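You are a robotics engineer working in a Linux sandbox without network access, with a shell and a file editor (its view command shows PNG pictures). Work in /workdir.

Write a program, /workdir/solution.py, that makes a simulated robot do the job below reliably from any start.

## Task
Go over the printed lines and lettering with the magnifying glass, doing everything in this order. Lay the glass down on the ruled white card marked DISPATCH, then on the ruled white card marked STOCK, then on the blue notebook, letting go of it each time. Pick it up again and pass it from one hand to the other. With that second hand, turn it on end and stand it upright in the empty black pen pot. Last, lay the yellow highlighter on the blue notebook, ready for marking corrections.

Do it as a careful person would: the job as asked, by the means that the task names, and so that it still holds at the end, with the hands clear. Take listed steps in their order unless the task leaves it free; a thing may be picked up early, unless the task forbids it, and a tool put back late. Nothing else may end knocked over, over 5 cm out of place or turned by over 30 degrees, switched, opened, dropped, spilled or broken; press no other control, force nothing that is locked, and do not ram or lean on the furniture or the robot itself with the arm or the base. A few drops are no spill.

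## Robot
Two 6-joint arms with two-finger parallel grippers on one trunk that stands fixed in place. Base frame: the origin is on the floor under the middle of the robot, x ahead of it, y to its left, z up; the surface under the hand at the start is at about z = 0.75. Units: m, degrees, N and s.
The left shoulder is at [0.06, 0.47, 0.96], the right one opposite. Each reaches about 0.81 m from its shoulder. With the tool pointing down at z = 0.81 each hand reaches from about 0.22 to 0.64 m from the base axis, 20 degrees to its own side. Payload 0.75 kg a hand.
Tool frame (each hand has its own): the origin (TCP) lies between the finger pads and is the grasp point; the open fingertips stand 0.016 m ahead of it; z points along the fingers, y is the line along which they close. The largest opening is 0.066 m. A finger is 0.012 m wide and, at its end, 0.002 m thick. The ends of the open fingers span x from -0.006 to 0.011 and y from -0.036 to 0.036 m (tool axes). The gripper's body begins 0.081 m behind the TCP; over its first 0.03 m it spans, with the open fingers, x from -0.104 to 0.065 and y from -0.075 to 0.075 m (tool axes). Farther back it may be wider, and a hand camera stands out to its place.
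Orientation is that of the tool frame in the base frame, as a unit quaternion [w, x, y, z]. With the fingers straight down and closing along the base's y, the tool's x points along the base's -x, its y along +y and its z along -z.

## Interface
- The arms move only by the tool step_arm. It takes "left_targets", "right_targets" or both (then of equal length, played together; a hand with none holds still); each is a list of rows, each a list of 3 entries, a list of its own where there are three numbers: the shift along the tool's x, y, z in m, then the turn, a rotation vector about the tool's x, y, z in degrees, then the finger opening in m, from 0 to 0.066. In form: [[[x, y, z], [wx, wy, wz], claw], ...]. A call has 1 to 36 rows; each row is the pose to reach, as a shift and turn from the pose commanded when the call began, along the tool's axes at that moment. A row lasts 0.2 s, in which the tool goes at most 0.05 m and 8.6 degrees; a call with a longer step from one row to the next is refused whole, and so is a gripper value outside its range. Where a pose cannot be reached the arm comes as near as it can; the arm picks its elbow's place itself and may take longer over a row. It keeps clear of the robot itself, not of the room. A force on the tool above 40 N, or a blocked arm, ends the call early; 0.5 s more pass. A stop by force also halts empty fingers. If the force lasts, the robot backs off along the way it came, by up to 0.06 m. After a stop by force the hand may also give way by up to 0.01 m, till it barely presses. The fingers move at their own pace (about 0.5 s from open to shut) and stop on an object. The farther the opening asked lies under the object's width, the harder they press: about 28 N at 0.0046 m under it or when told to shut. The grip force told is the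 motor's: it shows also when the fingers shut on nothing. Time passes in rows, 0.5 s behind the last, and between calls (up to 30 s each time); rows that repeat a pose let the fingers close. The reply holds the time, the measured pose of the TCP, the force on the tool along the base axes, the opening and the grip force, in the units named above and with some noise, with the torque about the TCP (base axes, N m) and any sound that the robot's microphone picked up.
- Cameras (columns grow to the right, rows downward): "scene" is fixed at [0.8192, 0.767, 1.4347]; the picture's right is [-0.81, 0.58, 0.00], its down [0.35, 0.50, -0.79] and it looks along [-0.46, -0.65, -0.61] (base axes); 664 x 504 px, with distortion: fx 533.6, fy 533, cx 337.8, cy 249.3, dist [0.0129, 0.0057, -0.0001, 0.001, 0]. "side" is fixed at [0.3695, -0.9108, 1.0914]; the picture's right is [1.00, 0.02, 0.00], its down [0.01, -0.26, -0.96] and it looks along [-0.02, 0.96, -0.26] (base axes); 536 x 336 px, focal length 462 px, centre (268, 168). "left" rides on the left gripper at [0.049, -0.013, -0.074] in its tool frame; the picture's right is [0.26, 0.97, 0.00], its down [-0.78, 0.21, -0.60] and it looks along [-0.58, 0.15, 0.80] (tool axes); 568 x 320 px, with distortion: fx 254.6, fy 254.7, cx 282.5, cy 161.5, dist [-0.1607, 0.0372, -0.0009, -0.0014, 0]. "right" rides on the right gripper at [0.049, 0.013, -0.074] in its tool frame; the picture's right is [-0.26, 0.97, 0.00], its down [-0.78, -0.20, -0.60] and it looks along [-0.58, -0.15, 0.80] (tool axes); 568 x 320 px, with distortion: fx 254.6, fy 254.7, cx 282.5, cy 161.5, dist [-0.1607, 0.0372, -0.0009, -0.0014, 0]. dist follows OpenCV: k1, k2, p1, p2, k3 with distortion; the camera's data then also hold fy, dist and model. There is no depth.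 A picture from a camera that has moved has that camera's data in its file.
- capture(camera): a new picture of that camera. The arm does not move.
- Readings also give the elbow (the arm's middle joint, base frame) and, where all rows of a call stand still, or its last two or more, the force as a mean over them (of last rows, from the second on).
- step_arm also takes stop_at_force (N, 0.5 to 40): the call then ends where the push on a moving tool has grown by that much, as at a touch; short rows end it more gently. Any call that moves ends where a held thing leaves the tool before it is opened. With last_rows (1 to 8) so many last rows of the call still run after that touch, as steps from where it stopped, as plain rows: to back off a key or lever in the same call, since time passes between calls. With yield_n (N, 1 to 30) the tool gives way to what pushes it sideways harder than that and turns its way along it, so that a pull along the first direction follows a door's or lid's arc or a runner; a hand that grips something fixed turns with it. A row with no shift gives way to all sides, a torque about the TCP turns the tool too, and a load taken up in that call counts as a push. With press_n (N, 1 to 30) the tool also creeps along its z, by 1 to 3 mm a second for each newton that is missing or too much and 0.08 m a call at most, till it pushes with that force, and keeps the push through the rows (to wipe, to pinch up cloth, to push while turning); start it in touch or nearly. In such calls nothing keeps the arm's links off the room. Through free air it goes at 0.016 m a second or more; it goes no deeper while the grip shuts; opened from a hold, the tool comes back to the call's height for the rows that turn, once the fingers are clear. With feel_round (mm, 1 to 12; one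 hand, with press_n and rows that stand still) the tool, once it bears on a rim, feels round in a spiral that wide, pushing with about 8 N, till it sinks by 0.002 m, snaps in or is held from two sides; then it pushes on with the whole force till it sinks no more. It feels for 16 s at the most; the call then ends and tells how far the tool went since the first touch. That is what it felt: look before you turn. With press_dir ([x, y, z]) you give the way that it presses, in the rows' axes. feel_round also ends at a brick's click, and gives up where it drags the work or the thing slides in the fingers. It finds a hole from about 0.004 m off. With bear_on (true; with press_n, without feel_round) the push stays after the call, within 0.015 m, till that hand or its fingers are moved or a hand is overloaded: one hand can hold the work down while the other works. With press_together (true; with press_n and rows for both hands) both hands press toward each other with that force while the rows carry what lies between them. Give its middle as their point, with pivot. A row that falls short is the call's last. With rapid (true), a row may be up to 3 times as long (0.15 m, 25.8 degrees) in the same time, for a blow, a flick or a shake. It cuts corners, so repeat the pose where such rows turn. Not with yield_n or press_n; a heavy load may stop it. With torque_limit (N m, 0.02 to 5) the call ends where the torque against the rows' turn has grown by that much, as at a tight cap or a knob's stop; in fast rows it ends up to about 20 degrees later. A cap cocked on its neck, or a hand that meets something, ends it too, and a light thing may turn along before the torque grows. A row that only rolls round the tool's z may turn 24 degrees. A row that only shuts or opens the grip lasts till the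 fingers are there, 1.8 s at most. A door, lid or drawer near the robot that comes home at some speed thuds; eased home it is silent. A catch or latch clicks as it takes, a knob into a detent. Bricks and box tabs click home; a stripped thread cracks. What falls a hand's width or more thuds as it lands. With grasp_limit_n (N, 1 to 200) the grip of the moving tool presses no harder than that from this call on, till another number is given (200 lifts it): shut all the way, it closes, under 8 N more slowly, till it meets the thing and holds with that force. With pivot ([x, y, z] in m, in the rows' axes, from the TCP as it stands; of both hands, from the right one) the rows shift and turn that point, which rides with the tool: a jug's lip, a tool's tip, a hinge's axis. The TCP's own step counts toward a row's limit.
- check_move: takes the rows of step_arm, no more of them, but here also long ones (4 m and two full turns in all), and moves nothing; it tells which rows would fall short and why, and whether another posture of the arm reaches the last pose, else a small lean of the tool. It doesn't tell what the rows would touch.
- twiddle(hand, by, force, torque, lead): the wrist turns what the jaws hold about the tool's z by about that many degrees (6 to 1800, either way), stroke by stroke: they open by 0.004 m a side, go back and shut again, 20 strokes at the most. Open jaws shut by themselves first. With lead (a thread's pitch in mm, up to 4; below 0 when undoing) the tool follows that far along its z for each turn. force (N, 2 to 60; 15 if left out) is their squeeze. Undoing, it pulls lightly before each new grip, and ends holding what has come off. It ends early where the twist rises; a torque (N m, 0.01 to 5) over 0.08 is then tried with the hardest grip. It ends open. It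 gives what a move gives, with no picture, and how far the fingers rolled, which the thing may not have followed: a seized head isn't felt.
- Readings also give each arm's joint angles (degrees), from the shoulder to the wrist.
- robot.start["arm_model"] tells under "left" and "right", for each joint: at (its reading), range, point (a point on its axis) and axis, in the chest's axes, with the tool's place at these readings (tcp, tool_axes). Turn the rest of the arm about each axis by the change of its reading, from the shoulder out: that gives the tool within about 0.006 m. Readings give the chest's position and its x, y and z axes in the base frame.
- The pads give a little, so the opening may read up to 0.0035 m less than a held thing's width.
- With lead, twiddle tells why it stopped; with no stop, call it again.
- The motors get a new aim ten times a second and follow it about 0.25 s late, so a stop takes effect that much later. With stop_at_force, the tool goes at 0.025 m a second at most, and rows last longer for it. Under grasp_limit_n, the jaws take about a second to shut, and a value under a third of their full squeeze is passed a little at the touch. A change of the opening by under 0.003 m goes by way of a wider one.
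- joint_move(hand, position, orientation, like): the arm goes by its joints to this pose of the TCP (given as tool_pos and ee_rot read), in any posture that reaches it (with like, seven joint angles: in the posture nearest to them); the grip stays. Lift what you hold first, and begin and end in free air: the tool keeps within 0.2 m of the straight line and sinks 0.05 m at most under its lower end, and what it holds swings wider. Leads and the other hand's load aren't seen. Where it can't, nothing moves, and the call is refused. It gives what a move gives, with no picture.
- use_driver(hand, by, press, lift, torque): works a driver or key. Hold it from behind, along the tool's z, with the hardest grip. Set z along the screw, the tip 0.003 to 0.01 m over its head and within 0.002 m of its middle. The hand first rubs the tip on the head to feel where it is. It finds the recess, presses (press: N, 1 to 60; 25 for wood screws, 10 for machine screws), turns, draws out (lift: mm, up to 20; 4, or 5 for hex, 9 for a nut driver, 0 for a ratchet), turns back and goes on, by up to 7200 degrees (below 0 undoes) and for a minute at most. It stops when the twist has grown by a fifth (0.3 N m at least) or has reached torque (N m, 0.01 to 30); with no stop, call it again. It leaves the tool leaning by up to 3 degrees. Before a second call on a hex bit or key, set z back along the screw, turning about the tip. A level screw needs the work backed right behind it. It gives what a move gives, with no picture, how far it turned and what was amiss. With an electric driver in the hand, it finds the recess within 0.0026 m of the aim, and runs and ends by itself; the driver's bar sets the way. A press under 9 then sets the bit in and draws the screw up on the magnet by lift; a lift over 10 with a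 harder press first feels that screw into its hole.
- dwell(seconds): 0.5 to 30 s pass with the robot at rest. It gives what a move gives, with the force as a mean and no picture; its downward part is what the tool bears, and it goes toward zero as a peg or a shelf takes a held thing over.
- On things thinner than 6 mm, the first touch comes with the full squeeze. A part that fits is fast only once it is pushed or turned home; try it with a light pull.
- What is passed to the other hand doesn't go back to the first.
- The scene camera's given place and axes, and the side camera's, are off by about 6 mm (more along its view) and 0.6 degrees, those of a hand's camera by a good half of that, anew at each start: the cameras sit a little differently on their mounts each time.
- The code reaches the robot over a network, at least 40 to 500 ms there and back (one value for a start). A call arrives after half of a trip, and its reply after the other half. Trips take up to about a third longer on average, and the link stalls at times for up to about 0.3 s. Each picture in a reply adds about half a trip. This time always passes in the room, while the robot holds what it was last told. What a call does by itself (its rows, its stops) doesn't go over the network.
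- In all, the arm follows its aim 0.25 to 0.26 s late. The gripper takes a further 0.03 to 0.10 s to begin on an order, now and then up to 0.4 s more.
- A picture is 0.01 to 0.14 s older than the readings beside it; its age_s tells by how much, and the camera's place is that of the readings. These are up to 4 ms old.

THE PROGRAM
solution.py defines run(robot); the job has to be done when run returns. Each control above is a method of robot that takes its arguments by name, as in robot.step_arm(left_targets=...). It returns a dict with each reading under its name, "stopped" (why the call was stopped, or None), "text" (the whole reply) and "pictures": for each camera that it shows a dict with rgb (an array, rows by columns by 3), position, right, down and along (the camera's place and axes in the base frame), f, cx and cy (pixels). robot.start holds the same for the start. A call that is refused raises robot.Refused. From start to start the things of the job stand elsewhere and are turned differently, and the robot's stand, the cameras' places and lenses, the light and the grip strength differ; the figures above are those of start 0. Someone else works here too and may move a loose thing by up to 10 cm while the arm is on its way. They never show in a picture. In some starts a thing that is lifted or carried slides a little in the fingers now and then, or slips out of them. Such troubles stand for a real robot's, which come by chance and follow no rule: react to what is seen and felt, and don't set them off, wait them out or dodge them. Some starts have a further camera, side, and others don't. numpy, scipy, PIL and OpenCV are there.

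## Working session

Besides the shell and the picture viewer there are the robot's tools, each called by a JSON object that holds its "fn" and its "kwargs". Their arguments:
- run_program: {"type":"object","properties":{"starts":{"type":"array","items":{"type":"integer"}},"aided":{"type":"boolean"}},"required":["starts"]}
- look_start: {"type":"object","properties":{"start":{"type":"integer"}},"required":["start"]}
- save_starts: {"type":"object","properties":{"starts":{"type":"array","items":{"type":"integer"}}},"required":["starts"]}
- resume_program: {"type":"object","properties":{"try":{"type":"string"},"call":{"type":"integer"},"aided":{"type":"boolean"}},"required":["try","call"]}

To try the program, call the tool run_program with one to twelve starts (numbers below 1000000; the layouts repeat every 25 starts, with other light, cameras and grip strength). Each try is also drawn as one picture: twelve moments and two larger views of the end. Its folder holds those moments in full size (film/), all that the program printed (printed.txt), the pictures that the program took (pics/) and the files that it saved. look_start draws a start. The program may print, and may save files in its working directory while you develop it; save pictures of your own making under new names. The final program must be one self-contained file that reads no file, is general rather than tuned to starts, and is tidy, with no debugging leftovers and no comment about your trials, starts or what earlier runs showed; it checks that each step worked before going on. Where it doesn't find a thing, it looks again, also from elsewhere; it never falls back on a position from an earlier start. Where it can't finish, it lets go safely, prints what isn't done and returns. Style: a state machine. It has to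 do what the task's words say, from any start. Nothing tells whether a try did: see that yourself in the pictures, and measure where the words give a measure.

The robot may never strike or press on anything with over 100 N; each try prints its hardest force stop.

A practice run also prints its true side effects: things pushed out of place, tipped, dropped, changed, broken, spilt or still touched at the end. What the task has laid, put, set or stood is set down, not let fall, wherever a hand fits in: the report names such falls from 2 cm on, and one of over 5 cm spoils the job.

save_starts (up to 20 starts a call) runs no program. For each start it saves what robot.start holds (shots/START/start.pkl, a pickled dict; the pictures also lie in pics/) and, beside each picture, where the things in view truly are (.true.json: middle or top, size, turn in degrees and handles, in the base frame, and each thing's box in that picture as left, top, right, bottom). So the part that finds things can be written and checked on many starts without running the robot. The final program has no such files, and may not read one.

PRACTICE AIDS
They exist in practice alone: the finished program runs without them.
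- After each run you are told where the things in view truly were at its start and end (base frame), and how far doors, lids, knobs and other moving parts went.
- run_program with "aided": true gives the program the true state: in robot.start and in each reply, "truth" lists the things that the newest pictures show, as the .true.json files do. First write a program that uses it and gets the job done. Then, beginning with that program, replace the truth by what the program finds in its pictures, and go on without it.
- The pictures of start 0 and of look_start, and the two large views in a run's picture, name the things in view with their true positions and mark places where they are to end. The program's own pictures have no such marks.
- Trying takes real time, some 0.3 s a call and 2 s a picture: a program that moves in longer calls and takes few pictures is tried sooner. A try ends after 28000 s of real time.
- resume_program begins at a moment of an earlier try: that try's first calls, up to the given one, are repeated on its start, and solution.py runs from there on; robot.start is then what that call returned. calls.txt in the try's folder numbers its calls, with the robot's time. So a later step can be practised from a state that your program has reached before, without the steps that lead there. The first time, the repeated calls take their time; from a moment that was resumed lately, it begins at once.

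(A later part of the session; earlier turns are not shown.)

View /workdir/view/s036a.png

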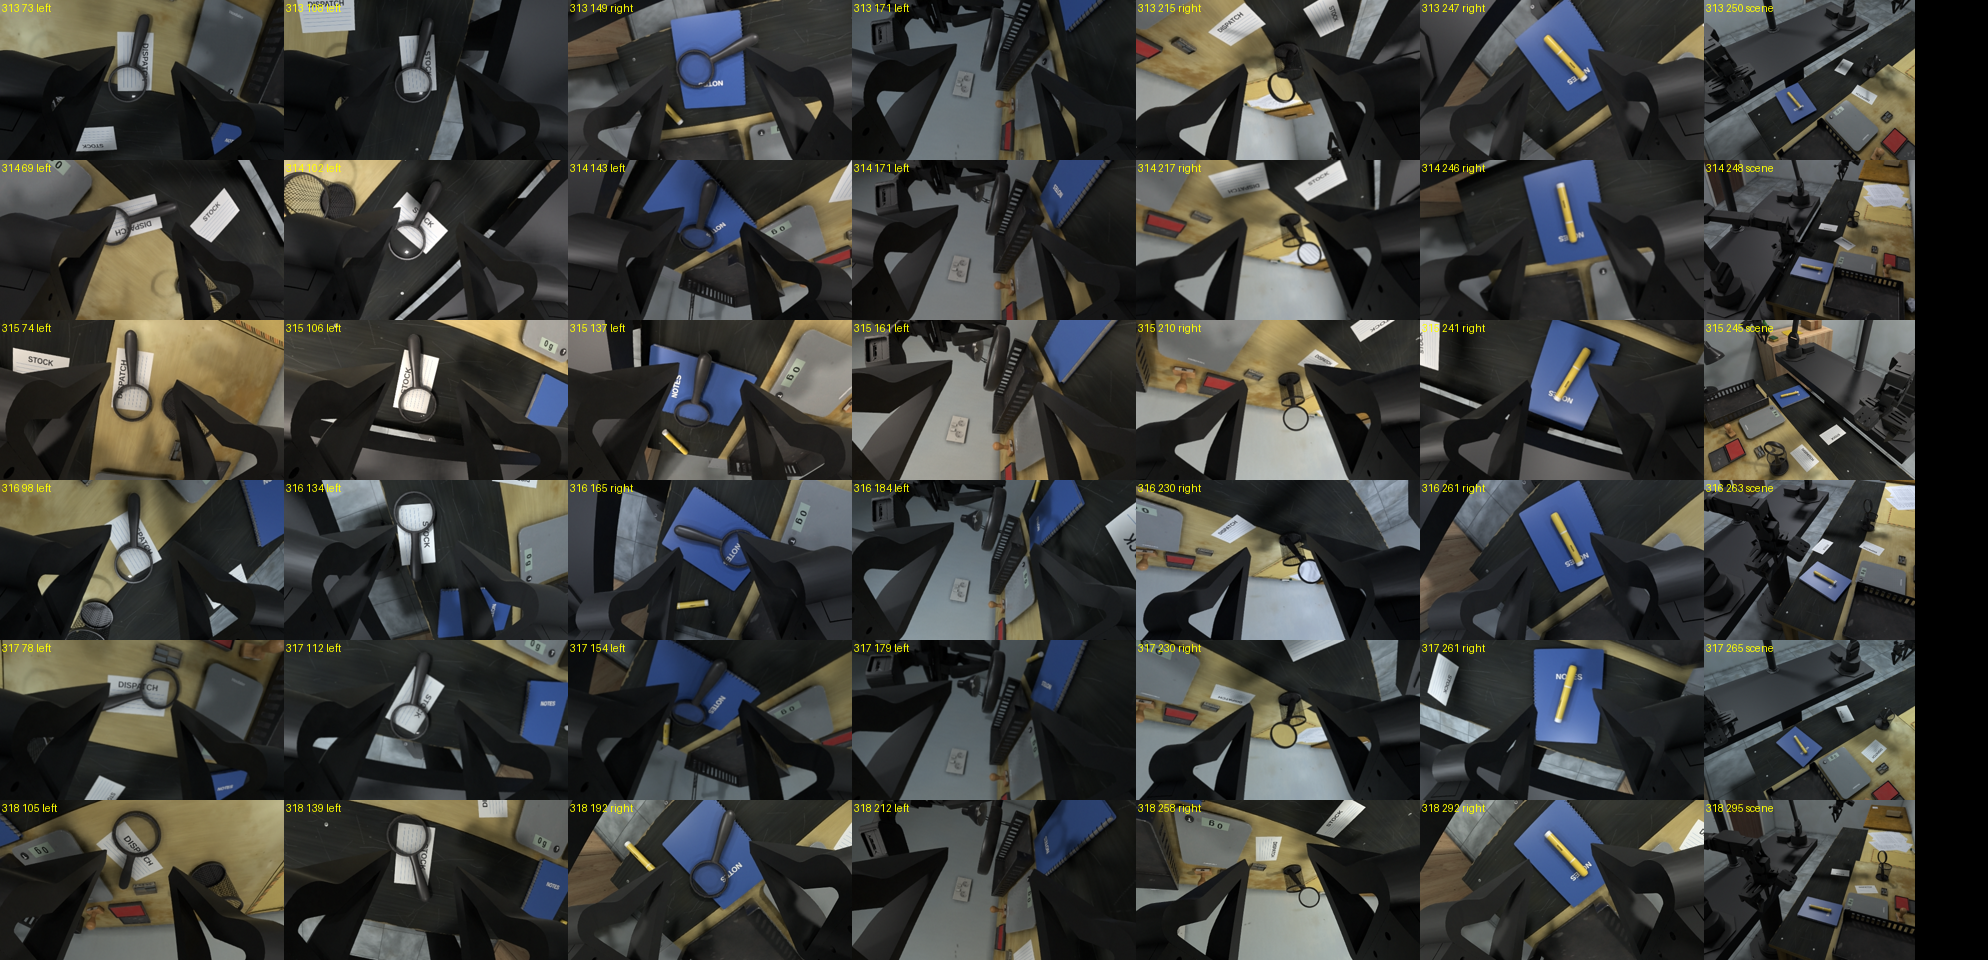

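View /workdir/view/s036b.png

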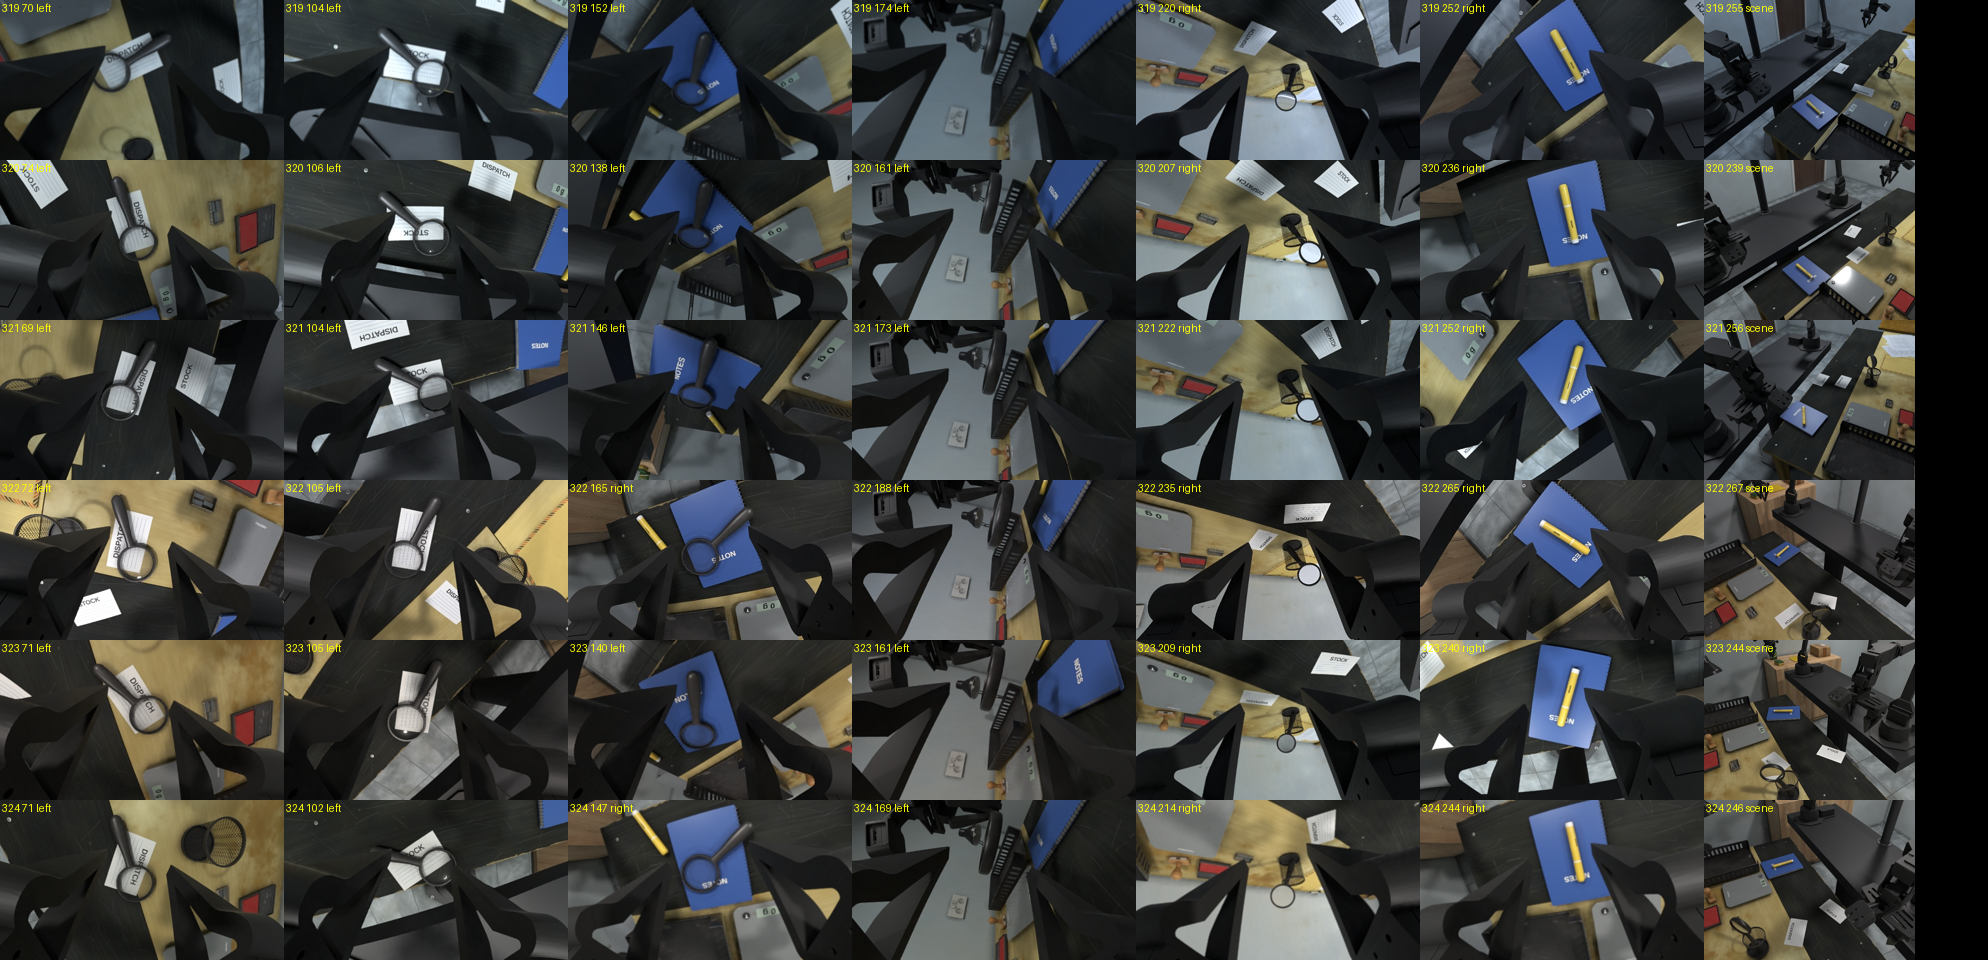

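{"fn": "run_program", "kwargs": {"starts": [312,4817,19263,57704,123458,250091,388872,471235,602946,733319,845550,987681], "aided": false}}

```text
start 312: the program ran to its end; ended at 380 s after 215 calls; force stops 0; side effects: none; picture: runs/037_start312/film.png
truly, at the start (base frame, m): magnifying glass middle [0.307, 0.215, 0.759], turned 44.0 degrees; dispatch card middle [0.594, 0.247, 0.75], turned 100.0 degrees; index card middle [0.376, 0.399, 0.75], turned 154.0 degrees; notebook middle [0.322, -0.064, 0.756], turned -26.0 degrees; pen pot middle [0.668, 0.368, 0.799], turned 177.0 degrees; highlighter middle [0.404, -0.242, 0.758], turned -9.0 degrees; letter scale tare button middle [0.529, -0.02, 0.769], slid to -0.0 (shut 0.0, open 0.002); letter scale middle [0.615, 0.035, 0.759], turned -90.0 degrees
truly, at the end (base frame, m): magnifying glass middle [0.669, 0.364, 0.849], turned -128.0 degrees; dispatch card middle [0.598, 0.24, 0.75], turned 100.0 degrees; index card middle [0.376, 0.399, 0.75], turned 154.0 degrees; notebook middle [0.324, -0.064, 0.756], turned -26.0 degrees; pen pot middle [0.668, 0.368, 0.799], turned 177.0 degrees; highlighter middle [0.325, -0.073, 0.771], turned -104.0 degrees
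truly, parts that move: letter scale tare button slides from 0 (shut) to 2 (open) mm: -0 at the start, -0 to -0 on the way, -0 at the end
The job is done.

start 4817: the program ran to its end; ended at 491 s after 251 calls; force stops 0; side effects: none; picture: runs/037_start4817/film.png
truly, at the start (base frame, m): magnifying glass middle [0.302, 0.041, 0.759], turned 179.0 degrees; dispatch card middle [0.611, 0.199, 0.75], turned -82.0 degrees; index card middle [0.325, 0.229, 0.75], turned 162.0 degrees; notebook middle [0.368, -0.137, 0.756], turned -75.0 degrees; pen pot middle [0.508, 0.363, 0.799], turned 0.0 degrees; highlighter middle [0.395, -0.317, 0.758], turned -62.0 degrees; letter scale tare button middle [0.529, -0.07, 0.769], slid to -0.0 (shut 0.0, open 0.002); letter scale middle [0.615, -0.015, 0.759], turned -90.0 degrees
truly, at the end (base frame, m): magnifying glass middle [0.52, 0.341, 0.842], turned -63.0 degrees; dispatch card middle [0.611, 0.199, 0.75], turned -82.0 degrees; index card middle [0.325, 0.232, 0.75], turned 162.0 degrees; notebook middle [0.372, -0.134, 0.756], turned -75.0 degrees; pen pot middle [0.509, 0.362, 0.799], turned -1.0 degrees; highlighter middle [0.38, -0.138, 0.771], turned 0.0 degrees
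truly, parts that move: letter scale tare button slides from 0 (shut) to 2 (open) mm: -0 at the start, -0 to -0 on the way, -0 at the end; socket switch turns from -7 (shut) to 7 (open) degrees: -7 at the start, -7 to -7 on the way, -7 at the end
Setback: the glass slipped out of the left hand
The job is done.

start 19263: the program ran to its end; ended at 434 s after 230 calls; force stops 0; side effects: none; picture: runs/037_start19263/film.png
truly, at the start (base frame, m): magnifying glass middle [0.312, 0.075, 0.759], turned -24.0 degrees; dispatch card middle [0.542, 0.136, 0.75], turned -169.0 degrees; index card middle [0.323, 0.199, 0.75], turned 106.0 degrees; notebook middle [0.332, -0.204, 0.756], turned -98.0 degrees; pen pot middle [0.454, 0.283, 0.799], turned -66.0 degrees; highlighter middle [0.411, -0.346, 0.758], turned -156.0 degrees; letter scale tare button middle [0.529, -0.12, 0.769], slid to -0.0 (shut 0.0, open 0.002)
truly, at the end (base frame, m): magnifying glass middle [0.463, 0.261, 0.842], turned -54.0 degrees; dispatch card middle [0.542, 0.137, 0.75], turned -169.0 degrees; index card middle [0.326, 0.199, 0.75], turned 105.0 degrees; notebook middle [0.33, -0.21, 0.756], turned -98.0 degrees; pen pot middle [0.455, 0.282, 0.799], turned -66.0 degrees; highlighter middle [0.325, -0.216, 0.771], turned 180.0 degrees; letter scale tare button middle [0.529, -0.12, 0.769], slid to -0.0 (shut 0.0, open 0.002)
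truly, parts that move: letter scale tare button slides from 0 (shut) to 2 (open) mm: -0 at the start, -0 to -0 on the way, -0 at the end; socket switch turns from -7 (shut) to 7 (open) degrees: -7 at the start, -7 to -7 on the way, -7 at the end; second socket switch turns from -7 (shut) to 7 (open) degrees: 7 at the start, 7 to 7 on the way, 7 at the end
Setback: the glass is no longer seen where it was
The job is done.

start 57704: the program ran to its end; ended at 423 s after 216 calls; force stops 0; side effects: none; picture: runs/037_start57704/film.png
truly, at the start (base frame, m): magnifying glass middle [0.362, 0.077, 0.759], turned -127.0 degrees; dispatch card middle [0.512, 0.209, 0.75], turned 91.0 degrees; index card middle [0.295, 0.253, 0.75], turned -162.0 degrees; notebook middle [0.32, -0.15, 0.756], turned 85.0 degrees; pen pot middle [0.675, 0.399, 0.799], turned 45.0 degrees; highlighter middle [0.311, -0.308, 0.758], turned 124.0 degrees; letter scale tare button middle [0.529, -0.07, 0.769], slid to -0.0 (shut 0.0, open 0.002); strip of staples middle [0.697, 0.173, 0.753], turned -90.0 degrees
truly, at the end (base frame, m): magnifying glass middle [0.694, 0.385, 0.841], turned -33.0 degrees; dispatch card middle [0.512, 0.209, 0.75], turned 91.0 degrees; index card middle [0.295, 0.253, 0.75], turned -162.0 degrees; notebook middle [0.32, -0.15, 0.756], turned 85.0 degrees; pen pot middle [0.676, 0.399, 0.799], turned 44.0 degrees; highlighter middle [0.326, -0.149, 0.771], turned 179.0 degrees
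truly, parts that move: letter scale tare button slides from 0 (shut) to 2 (open) mm: -0 at the start, -0 to -0 on the way, -0 at the end; second socket switch turns from -7 (shut) to 7 (open) degrees: 7 at the start, 7 to 7 on the way, 7 at the end; socket switch turns from -7 (shut) to 7 (open) degrees: -7 at the start, -7 to -7 on the way, -7 at the end
The job is done.

start 123458: the program ran to its end; ended at 428 s after 254 calls; force stops 0; side effects: none; picture: runs/037_start123458/film.png
truly, at the start (base frame, m): magnifying glass middle [0.335, 0.153, 0.759], turned -179.0 degrees; dispatch card middle [0.52, 0.209, 0.75], turned 11.0 degrees; index card middle [0.384, 0.359, 0.75], turned -102.0 degrees; notebook middle [0.366, -0.013, 0.756], turned -94.0 degrees; pen pot middle [0.551, 0.354, 0.799], turned -75.0 degrees; highlighter middle [0.436, -0.181, 0.758], turned -170.0 degrees; letter scale tare button middle [0.529, -0.02, 0.769], slid to -0.0 (shut 0.0, open 0.002); letter scale middle [0.615, 0.035, 0.759], turned -90.0 degrees
truly, at the end (base frame, m): magnifying glass middle [0.545, 0.377, 0.842], turned 124.0 degrees; dispatch card middle [0.52, 0.209, 0.75], turned 11.0 degrees; index card middle [0.385, 0.359, 0.75], turned -101.0 degrees; notebook middle [0.365, -0.009, 0.756], turned -93.0 degrees; pen pot middle [0.551, 0.354, 0.799], turned -75.0 degrees; highlighter middle [0.371, -0.016, 0.771], turned -179.0 degrees
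truly, parts that move: letter scale tare button slides from 0 (shut) to 2 (open) mm: -0 at the start, -0 to -0 on the way, -0 at the end; second socket switch turns from -7 (shut) to 7 (open) degrees: 7 at the start, 7 to 7 on the way, 7 at the end; socket switch turns from -7 (shut) to 7 (open) degrees: -7 at the start, -7 to -7 on the way, -7 at the end
Setback: the glass slipped out of the right hand
Setback: the glass slipped out of the right hand
The job is done.

start 250091: the program ran to its end; ended at 443 s after 238 calls; force stops 0; side effects: none; picture: runs/037_start250091/film.png
truly, at the start (base frame, m): magnifying glass middle [0.437, 0.078, 0.759], turned 103.0 degrees; dispatch card middle [0.59, 0.159, 0.75], turned 163.0 degrees; index card middle [0.32, 0.068, 0.75], turned -102.0 degrees; notebook middle [0.419, -0.17, 0.756], turned -107.0 degrees; pen pot middle [0.536, 0.353, 0.799], turned 56.0 degrees; highlighter middle [0.392, -0.359, 0.758], turned -152.0 degrees; letter scale tare button middle [0.579, -0.12, 0.769], slid to -0.0 (shut 0.0, open 0.002)
truly, at the end (base frame, m): magnifying glass middle [0.586, 0.341, 0.841], turned 133.0 degrees; dispatch card middle [0.59, 0.158, 0.75], turned 163.0 degrees; index card middle [0.32, 0.068, 0.75], turned -101.0 degrees; notebook middle [0.419, -0.17, 0.756], turned -107.0 degrees; pen pot middle [0.605, 0.326, 0.799], turned 55.0 degrees; highlighter middle [0.413, -0.174, 0.771], turned 164.0 degrees
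truly, parts that move: letter scale tare button slides from 0 (shut) to 2 (open) mm: -0 at the start, -0 to -0 on the way, -0 at the end
Setback: the pot has been moved
Setback: the glass slipped out of the right hand
The job is done.

start 388872: the program ran to its end; ended at 375 s after 216 calls; force stops 0; side effects: none; picture: runs/037_start388872/film.png
truly, at the start (base frame, m): magnifying glass middle [0.401, 0.053, 0.759], turned 147.0 degrees; dispatch card middle [0.623, 0.247, 0.75], turned 1.0 degrees; index card middle [0.439, 0.298, 0.75], turned -58.0 degrees; notebook middle [0.386, -0.153, 0.756], turned -83.0 degrees; pen pot middle [0.6, 0.377, 0.799], turned -179.0 degrees; highlighter middle [0.352, -0.301, 0.758], turned 25.0 degrees; letter scale tare button middle [0.579, -0.12, 0.769], slid to -0.0 (shut 0.0, open 0.002)
truly, at the end (base frame, m): magnifying glass middle [0.613, 0.357, 0.841], turned -46.0 degrees; dispatch card middle [0.623, 0.246, 0.75], turned 1.0 degrees; index card middle [0.439, 0.298, 0.75], turned -58.0 degrees; notebook middle [0.386, -0.153, 0.756], turned -83.0 degrees; pen pot middle [0.6, 0.377, 0.799], turned -179.0 degrees; highlighter middle [0.384, -0.157, 0.771], turned 16.0 degrees
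truly, parts that move: letter scale tare button slides from 0 (shut) to 2 (open) mm: -0 at the start, -0 to -0 on the way, -0 at the end
The job is done.

start 471235: the program ran to its end; ended at 491 s after 253 calls; force stops 0; side effects: none; picture: runs/037_start471235/film.png
truly, at the start (base frame, m): magnifying glass middle [0.341, 0.181, 0.759], turned -101.0 degrees; dispatch card middle [0.498, 0.188, 0.75], turned 9.0 degrees; index card middle [0.267, 0.371, 0.75], turned -96.0 degrees; notebook middle [0.34, -0.07, 0.756], turned -90.0 degrees; pen pot middle [0.506, 0.359, 0.799], turned -113.0 degrees; highlighter middle [0.34, -0.244, 0.758], turned -140.0 degrees; letter scale tare button middle [0.479, -0.02, 0.769], slid to -0.0 (shut 0.0, open 0.002); letter scale middle [0.565, 0.035, 0.759], turned -90.0 degrees; letter tray middle [0.635, -0.2, 0.782], turned -90.0 degrees
truly, at the end (base frame, m): magnifying glass middle [0.521, 0.341, 0.842], turned -43.0 degrees; dispatch card middle [0.498, 0.188, 0.75], turned 9.0 degrees; index card middle [0.267, 0.371, 0.75], turned -96.0 degrees; notebook middle [0.339, -0.07, 0.756], turned -90.0 degrees; pen pot middle [0.506, 0.359, 0.799], turned -113.0 degrees; highlighter middle [0.332, -0.078, 0.771], turned -165.0 degrees
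truly, parts that move: letter scale tare button slides from 0 (shut) to 2 (open) mm: -0 at the start, -0 to -0 on the way, -0 at the end; second socket switch turns from -7 (shut) to 7 (open) degrees: 7 at the start, 7 to 7 on the way, 7 at the end; socket switch turns from -7 (shut) to 7 (open) degrees: -7 at the start, -7 to -7 on the way, -7 at the end
Setback: not found: stock
The job is done.

start 602946: the program ran to its end; ended at 417 s after 230 calls; force stops 0; side effects: none; picture: runs/037_start602946/film.png
truly, at the start (base frame, m): magnifying glass middle [0.343, 0.093, 0.759], turned -2.0 degrees; dispatch card middle [0.403, 0.25, 0.75], turned 85.0 degrees; index card middle [0.261, 0.203, 0.75], turned -93.0 degrees; notebook middle [0.314, -0.147, 0.756], turned 81.0 degrees; pen pot middle [0.571, 0.305, 0.799], turned -162.0 degrees; highlighter middle [0.402, -0.316, 0.758], turned -51.0 degrees; letter scale tare button middle [0.529, -0.07, 0.769], slid to -0.0 (shut 0.0, open 0.002); letter scale middle [0.615, -0.015, 0.759], turned -90.0 degrees
truly, at the end (base frame, m): magnifying glass middle [0.552, 0.319, 0.841], turned 127.0 degrees; dispatch card middle [0.403, 0.25, 0.75], turned 86.0 degrees; index card middle [0.261, 0.203, 0.75], turned -93.0 degrees; notebook middle [0.313, -0.147, 0.756], turned 81.0 degrees; pen pot middle [0.571, 0.304, 0.799], turned -162.0 degrees; highlighter middle [0.307, -0.145, 0.771], turned 179.0 degrees
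truly, parts that move: letter scale tare button slides from 0 (shut) to 2 (open) mm: -0 at the start, -0 to -0 on the way, -0 at the end
The job is done.

start 733319: the program ran to its end; ended at 410 s after 213 calls; force stops 0; side effects: none; picture: runs/037_start733319/film.png
truly, at the start (base frame, m): magnifying glass middle [0.32, 0.153, 0.759], turned -3.0 degrees; dispatch card middle [0.507, 0.225, 0.75], turned -172.0 degrees; index card middle [0.277, 0.356, 0.75], turned -86.0 degrees; notebook middle [0.369, -0.095, 0.756], turned -100.0 degrees; pen pot middle [0.555, 0.457, 0.799], turned -61.0 degrees; highlighter middle [0.337, -0.278, 0.758], turned 168.0 degrees; letter scale tare button middle [0.529, -0.02, 0.769], slid to -0.0 (shut 0.0, open 0.002); letter scale middle [0.615, 0.035, 0.759], turned -90.0 degrees
truly, at the end (base frame, m): magnifying glass middle [0.537, 0.472, 0.842], turned 136.0 degrees; dispatch card middle [0.507, 0.225, 0.75], turned -172.0 degrees; index card middle [0.277, 0.356, 0.75], turned -86.0 degrees; notebook middle [0.369, -0.095, 0.756], turned -100.0 degrees; pen pot middle [0.554, 0.458, 0.799], turned -61.0 degrees; highlighter middle [0.365, -0.096, 0.771], turned 166.0 degrees
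truly, parts that move: letter scale tare button slides from 0 (shut) to 2 (open) mm: -0 at the start, -0 to -0 on the way, -0 at the end; second socket switch turns from -7 (shut) to 7 (open) degrees: 7 at the start, 7 to 7 on the way, 7 at the end; socket switch turns from -7 (shut) to 7 (open) degrees: -7 at the start, -7 to -7 on the way, -7 at the end
The job is done.

start 845550: the program ran to its end; ended at 431 s after 229 calls; force stops 0; side effects: none; picture: runs/037_start845550/film.png
truly, at the start (base frame, m): magnifying glass middle [0.34, 0.123, 0.759], turned 58.0 degrees; dispatch card middle [0.587, 0.184, 0.75], turned 82.0 degrees; index card middle [0.385, 0.265, 0.75], turned -136.0 degrees; notebook middle [0.39, -0.12, 0.756], turned -90.0 degrees; pen pot middle [0.647, 0.425, 0.799], turned 120.0 degrees; highlighter middle [0.273, -0.301, 0.758], turned 1.0 degrees; letter scale tare button middle [0.529, -0.07, 0.769], slid to -0.0 (shut 0.0, open 0.002)
truly, at the end (base frame, m): magnifying glass middle [0.626, 0.435, 0.842], turned 152.0 degrees; dispatch card middle [0.583, 0.18, 0.75], turned 82.0 degrees; index card middle [0.385, 0.265, 0.75], turned -136.0 degrees; notebook middle [0.388, -0.122, 0.756], turned -90.0 degrees; pen pot middle [0.647, 0.425, 0.799], turned 120.0 degrees; highlighter middle [0.384, -0.123, 0.771], turned 0.0 degrees
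truly, parts that move: letter scale tare button slides from 0 (shut) to 2 (open) mm: -0 at the start, -0 to -0 on the way, -0 at the end; second socket switch turns from -7 (shut) to 7 (open) degrees: 7 at the start, 7 to 7 on the way, 7 at the end; socket switch turns from -7 (shut) to 7 (open) degrees: -7 at the start, -7 to -7 on the way, -7 at the end
The job is done.

start 987681: the program ran to its end; ended at 416 s after 231 calls; force stops 0; side effects: none; picture: runs/037_start987681/film.png
truly, at the start (base frame, m): magnifying glass middle [0.328, 0.096, 0.759], turned -7.0 degrees; dispatch card middle [0.563, 0.15, 0.75], turned -3.0 degrees; index card middle [0.363, 0.249, 0.75], turned -116.0 degrees; notebook middle [0.333, -0.094, 0.756], turned -66.0 degrees; pen pot middle [0.602, 0.266, 0.799], turned -128.0 degrees; highlighter middle [0.363, -0.317, 0.758], turned -126.0 degrees; letter scale tare button middle [0.529, -0.07, 0.769], slid to -0.0 (shut 0.0, open 0.002)
truly, at the end (base frame, m): magnifying glass middle [0.61, 0.242, 0.842], turned -64.0 degrees; dispatch card middle [0.564, 0.149, 0.75], turned -3.0 degrees; index card middle [0.363, 0.249, 0.75], turned -116.0 degrees; notebook middle [0.334, -0.095, 0.756], turned -66.0 degrees; pen pot middle [0.602, 0.265, 0.799], turned -128.0 degrees; highlighter middle [0.329, -0.104, 0.771], turned -150.0 degrees
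truly, parts that move: letter scale tare button slides from 0 (shut) to 2 (open) mm: -0 at the start, -0 to -0 on the way, -0 at the end; top drawer slides from 0 (shut) to 315 (open) mm: 0 at the start, 0 to 0 on the way, 0 at the end
Setback: the right hand closed to 0.000 m, which is not the marker
The job is done.
```

```bash
cd /workdir; cmp solution.py dev/main.py && echo same; grep -n "#" solution.py | cut -c1-170 | grep -v -- "-----"; echo; grep -n -i -E "start [0-9]|trial|debug|earlier run|imwrite|\.save\(|np\.load|TODO" solution.py; grep -n "print(" solution.py; grep -n "^import\|^from" solution.py
```

```text
same
16:DESK = (0.14, 0.86, -0.52, 0.62)        # x and y range in which things are looked for
17:SHELF_FRONT, SHELF_TOP = 0.21, 0.89     # the robot's own stand
19:FINGERTIP = 0.016                       # how far the fingertips stand ahead of the TCP
20:FINGER_EDGES = (-0.006, 0.011)          # and how far they span along the tool's x
27:# The glass's frame: origin in its middle, x from the handle to the lens, z along the lens's normal.
30:TIP = np.array((-GLASS_HALF, 0, 0))     # the end of the handle
118:JOINTS = [0, 1, 3, 4, 5, 6]             # the third of the seven joint readings is a dummy
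606:Load = namedtuple("Load", "name frame")     # what a hand holds, and its frame in the tool's
607:LIFTING_LAG = np.radians((0, 2.4, 1.1, 0, 0, 0))    # how far the joints stay behind while they lift the arm
618:        self.in_step = False                # whether self.command is known to be what the robot was told
693:            return                      # rows are only the second choice where the wrist is straight
777:# A cut through a tube: its two half axes and a roundness from 0 (a box) to 1 (an ellipse).  With outward, only the
778:# outline on that side counts; with face, it shows only to a camera on that side.
910:STEEP = 0.45                            # seen more flatly than this, any level edge looks like a ring
974:    # What is in the way.
1006:    # Things that lie or stand on the desk.
1089:    # The glass in a hand and in the pot.
1125:TIP_CLEARANCE = 0.0035                  # between the fingertips and what a gripped thing lies on
1127:NECK_GRIP = -0.006                      # where on its axis the glass is carried: near its centre of gravity
1128:RIM_GRIP = GLASS_HALF - 0.018           # where the second hand takes the ring
1129:CLUTTER_HEIGHT = 0.065                  # how tall the other things on the desk are taken to be
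1130:OVER_POT = POT_HEIGHT + 0.03            # how far the glass is lifted to get it over the rim
1133:STAND_OFF = pose(position=(0.025, 0, -0.075))           # from the second hand's grip to where it sees the whole ring
1135:TAKING_POSTURE = np.radians((35, 33, 112, -55, -65, 115))   # roughly the second hand's joints at the pass
1148:Grip = namedtuple("Grip", "side tool cost")             # the tool in the frame of the lying thing
1149:Pass = namedtuple("Pass", "glass taker")                # where the glass changes hands; the second hand in its frame
1150:Stance = namedtuple("Stance", "cost bend glass")        # the glass on the pot's floor, and the wrist that puts it there
1200:        self.tried = []                 # placements that did not work out
1445:# Hand poses for a look round, and for an arm that waits: x, y, z, heading, lean.
1452:ON_TARGET = {"dispatch": 0.028, "stock": 0.028, "notebook": 0.04}       # from the target's middle
1453:SLIDES = np.linspace(-0.02, 0.02, 11)   # how far the glass may have slid between the pads
1454:MOST_SETBACKS = 12                      # in one step
1471:        self.done = 0                   # how many of the steps
1472:        self.passed = False             # whether the glass has changed hands
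1475:        self.trouble = None             # the latest setback
1476:        self.doubted = None             # where the hand's camera last failed to confirm a thing
1477:        self.outlooks = []              # from where the right hand has watched the pot
1512:    # Moves and looks that the states share.
1627:    # The states.

1486:                print(f"Setback: {trouble}")
1854:        print("The job is done.")
1865:                print(f"Setback: {trouble}")
1867:            print(f"Not done: {step.words}.")
7:import itertools
8:import math
9:from collections import namedtuple
11:import cv2
12:import numpy as np
13:from scipy.spatial.transform import Rotation
```

```bash
cd /workdir; python3 dev/sheet.py view/s037a.png runs/037_start312 runs/037_start4817 runs/037_start19263 runs/037_start57704 runs/037_start123458 runs/037_start250091; python3 dev/sheet.py view/s037b.png runs/037_start388872 runs/037_start471235 runs/037_start602946 runs/037_start733319 runs/037_start845550 runs/037_start987681; for s in 250091 123458 4817; do ls runs/037_start$s/pics/*.png | sed 's/.*\///; s/.png//' | tr '\n' ' '; echo; done
```

```text
runs/037_start312 [74, 107, 138, 242] [159, 174, 188, 208]
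runs/037_start4817 [75, 109, 174, 278] [199, 214, 219, 229, 245]
runs/037_start19263 [115, 162, 259] [184, 199, 211, 227]
runs/037_start57704 [70, 103, 137, 241] [165, 180, 193, 210]
runs/037_start123458 [73, 102, 135, 282] [203, 217, 230, 247]
runs/037_start250091 [76, 117, 149, 265] [189, 203, 216, 233]
runs/037_start388872 [73, 105, 142, 242] [164, 180, 193, 211]
runs/037_start471235 [121, 154, 181, 281] [203, 218, 223, 233, 250]
runs/037_start602946 [76, 112, 150, 255] [178, 193, 206, 223]
runs/037_start733319 [69, 135, 238] [159, 174, 179, 190, 207]
runs/037_start845550 [74, 106, 151, 255] [173, 191, 196, 207, 225]
runs/037_start987681 [79, 111, 143, 259] [166, 180, 193, 211]
000_left 000_right 000_scene 000_side 001_scene 007_right 010_right 012_right 015_right 018_right 022_left 024_left 027_left 029_left 032_left 034_left 035_scene 038_left 042_left 062_left 063_scene 076_left 079_left 098_left 099_scene 103_left 104_scene 117_left 122_right 135_right 136_scene 149_right 152_right 168_right 171_right 184_scene 189_left 190_right 200_scene 203_left 204_right 205_scene 216_left 217_right 218_scene 233_left 234_right 235_scene 237_right 240_right 252_right 253_scene 265_right 267_scene 
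000_left 000_right 000_scene 000_side 001_scene 007_right 009_right 012_right 015_right 017_right 021_left 024_left 026_left 029_left 031_left 034_left 035_scene 038_left 043_left 059_left 060_scene 073_left 076_left 089_left 090_scene 102_left 106_left 122_left 123_scene 135_left 140_right 156_right 159_right 174_right 178_right 198_scene 203_left 204_right 214_scene 217_left 218_right 219_scene 230_left 231_right 232_scene 247_left 248_right 249_scene 251_right 254_right 266_right 267_scene 282_right 285_scene 
000_left 000_right 000_scene 000_side 001_scene 007_right 010_right 012_right 015_right 018_right 022_left 024_left 027_left 029_left 032_left 034_left 035_scene 038_left 043_left 059_left 060_scene 075_left 079_left 096_left 097_scene 109_left 113_left 130_left 134_left 150_left 151_scene 174_left 179_right 194_scene 199_left 200_right 210_scene 214_left 215_right 216_scene 219_left 220_right 221_scene 229_left 230_right 231_scene 245_left 246_right 247_scene 249_right 252_right 266_right 267_scene 278_right 282_scene 
```

View /workdir/view/s037a.png

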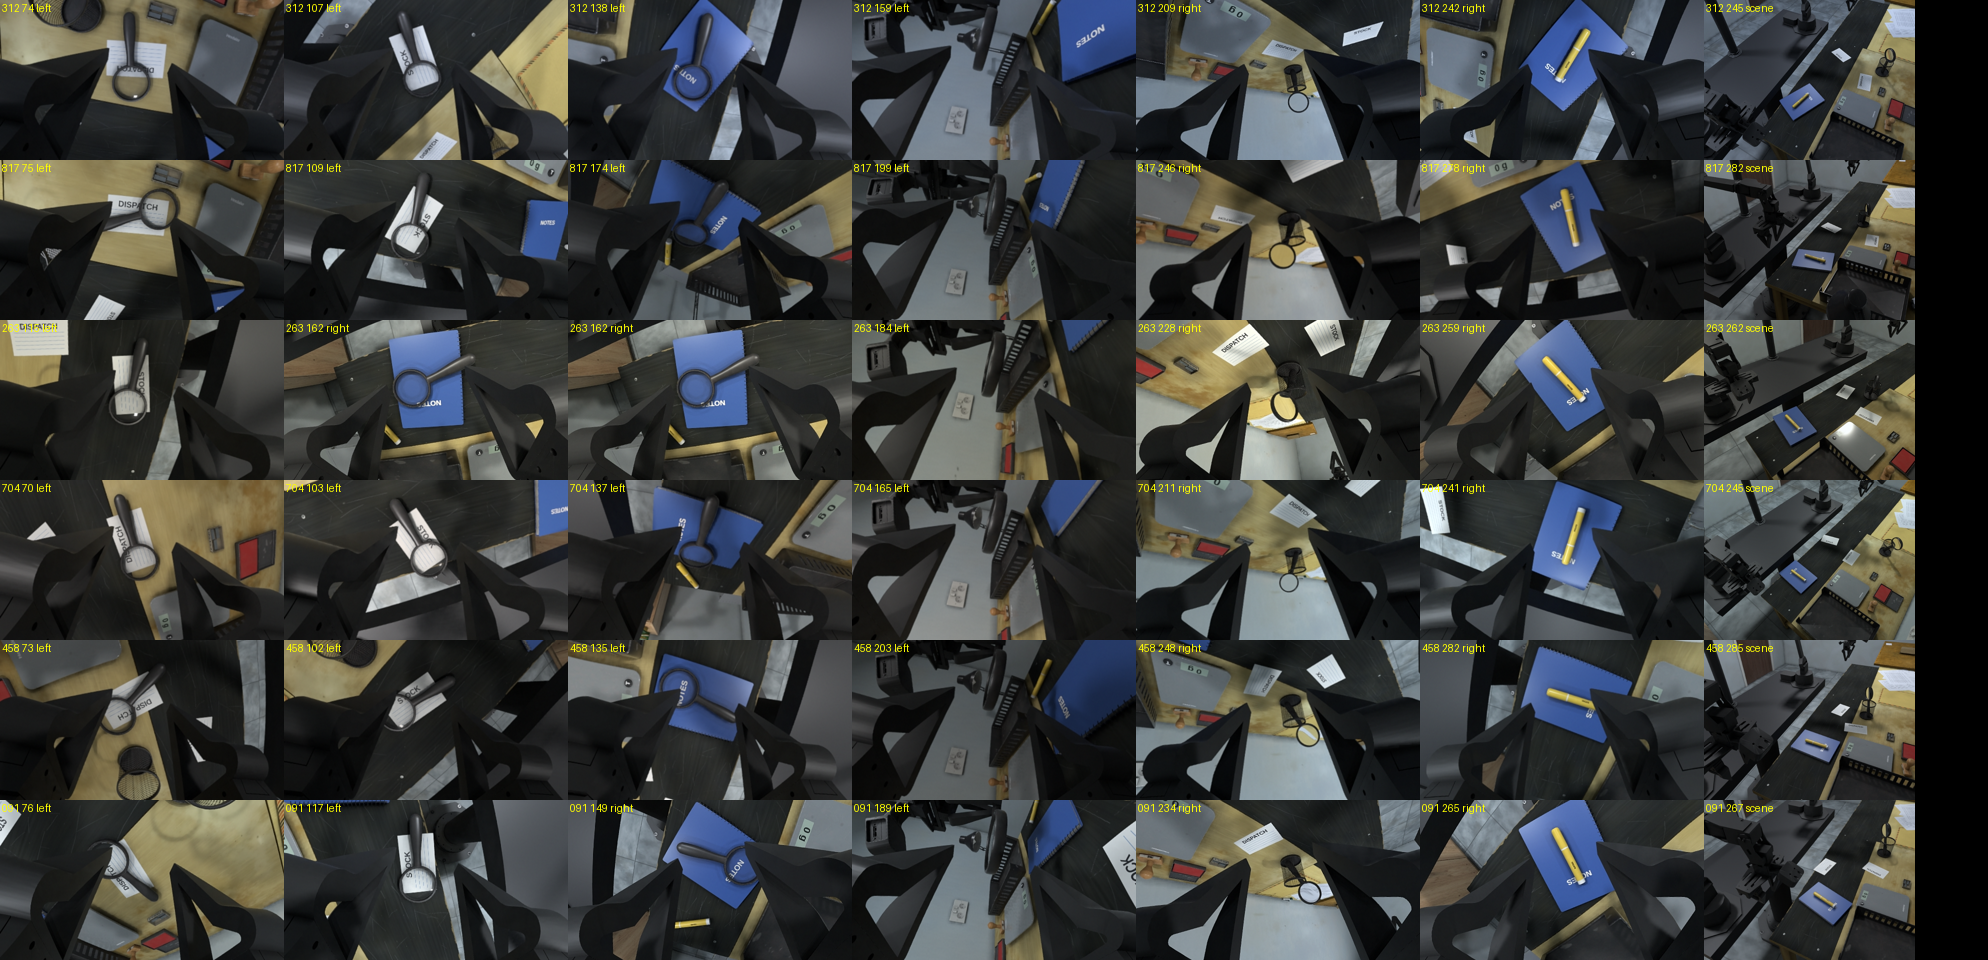

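View /workdir/view/s037b.png

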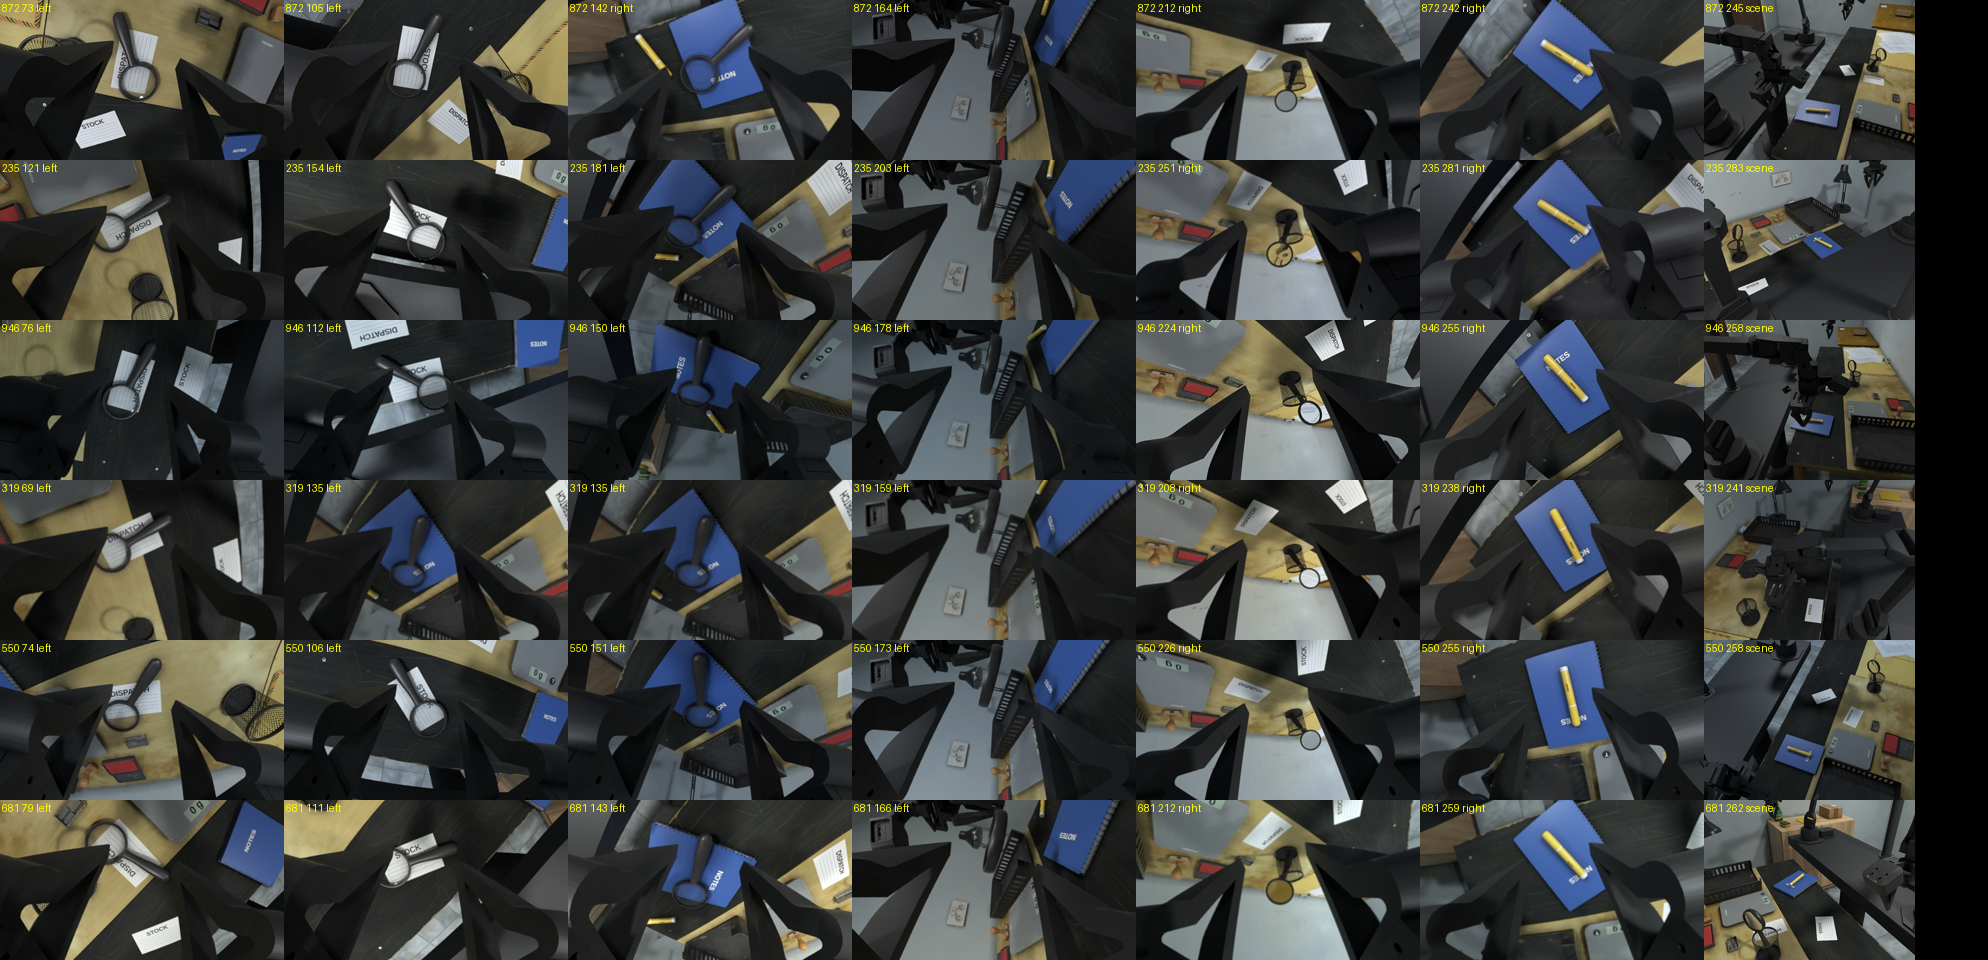

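View /workdir/runs/037_start250091/film.png

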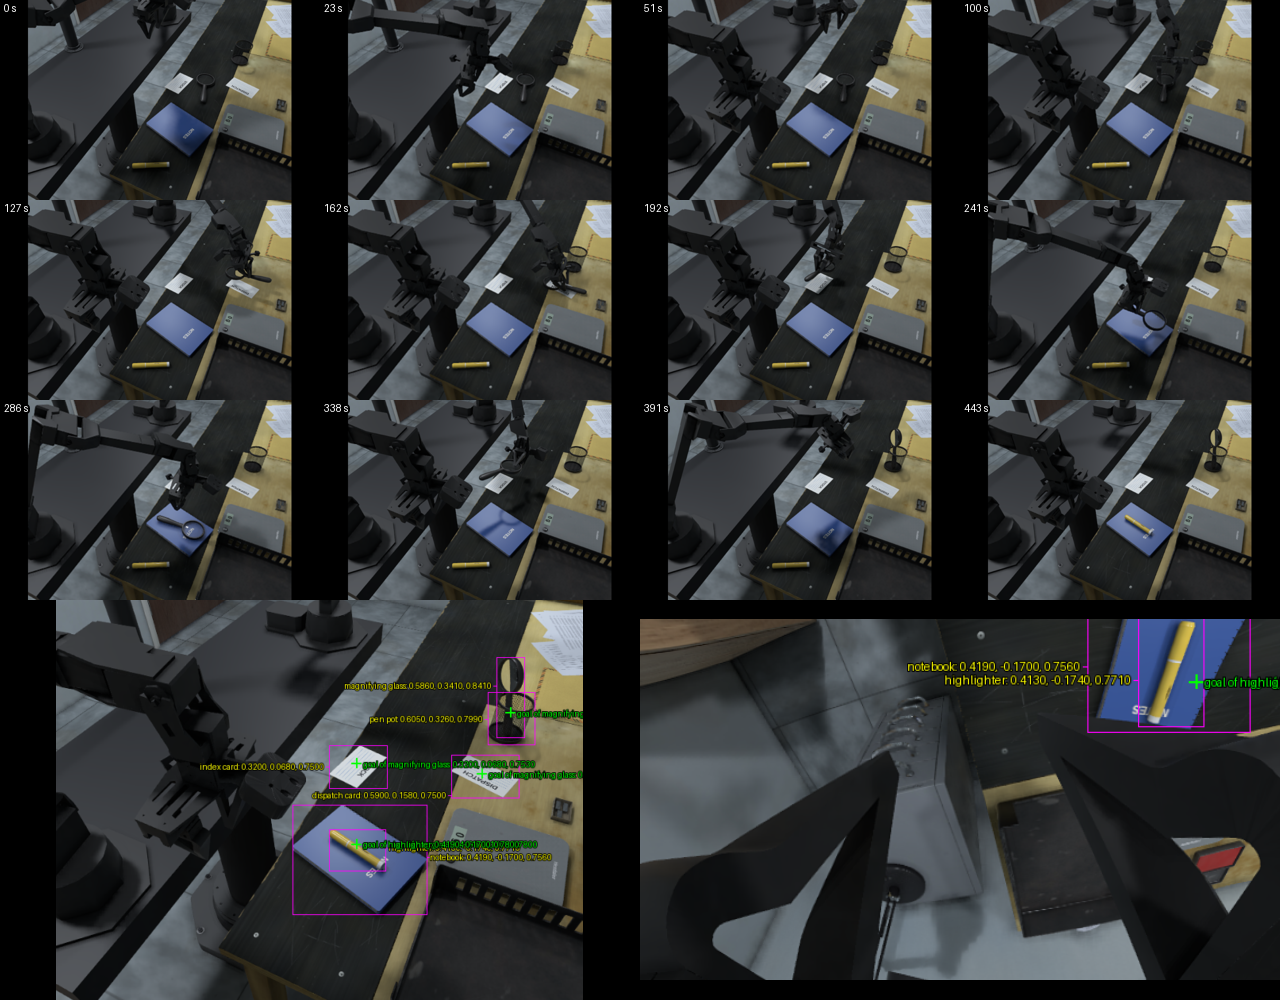

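```bash
cd /workdir; python3 - <<'EOF'
from PIL import Image, ImageDraw
import glob, os
def sel(run, lo, hi):
    return [p for p in sorted(glob.glob(f'runs/037_start{run}/pics/*.png')) if lo <= int(os.path.basename(p)[:3]) <= hi]
ps = sel(19263, 50, 116) + sel(733319, 68, 125)
W,H=380,214
n=len(ps)
sheet=Image.new('RGB',(W*4,H*((n+3)//4)))
for i,p in enumerate(ps):
    im=Image.open(p).convert('RGB'); im.thumbnail((W,H)); ImageDraw.Draw(im).text((2,2),p.split('/')[1][9:]+' '+os.path.basename(p),fill=(255,255,0))
    sheet.paste(im,((i%4)*W,(i//4)*H))
sheet.save('view/s037c.png')
ps = ['runs/037_start250091/pics/035_scene.png','runs/037_start250091/pics/063_scene.png','runs/037_start250091/film/04_127s.png','runs/037_start250091/pics/076_left.png','runs/037_start250091/film/05_162s.png','runs/037_start250091/pics/099_scene.png']
sheet=Image.new('RGB',(1500,760))
for i,p in enumerate(ps):
    im=Image.open(p).convert('RGB')
    if 'left' not in p: im=im.crop((364,0,664,228)).resize((500,380))
    else: im.thumbnail((500,380))
    im=im.point(lambda v:int(255*(v/255)**0.7))
    ImageDraw.Draw(im).text((2,2),os.path.basename(p),fill=(255,255,0))
    sheet.paste(im,((i%3)*500,(i//3)*380))
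sheet.save('view/s037d.png')
EOF
```

```text
(no output)
```

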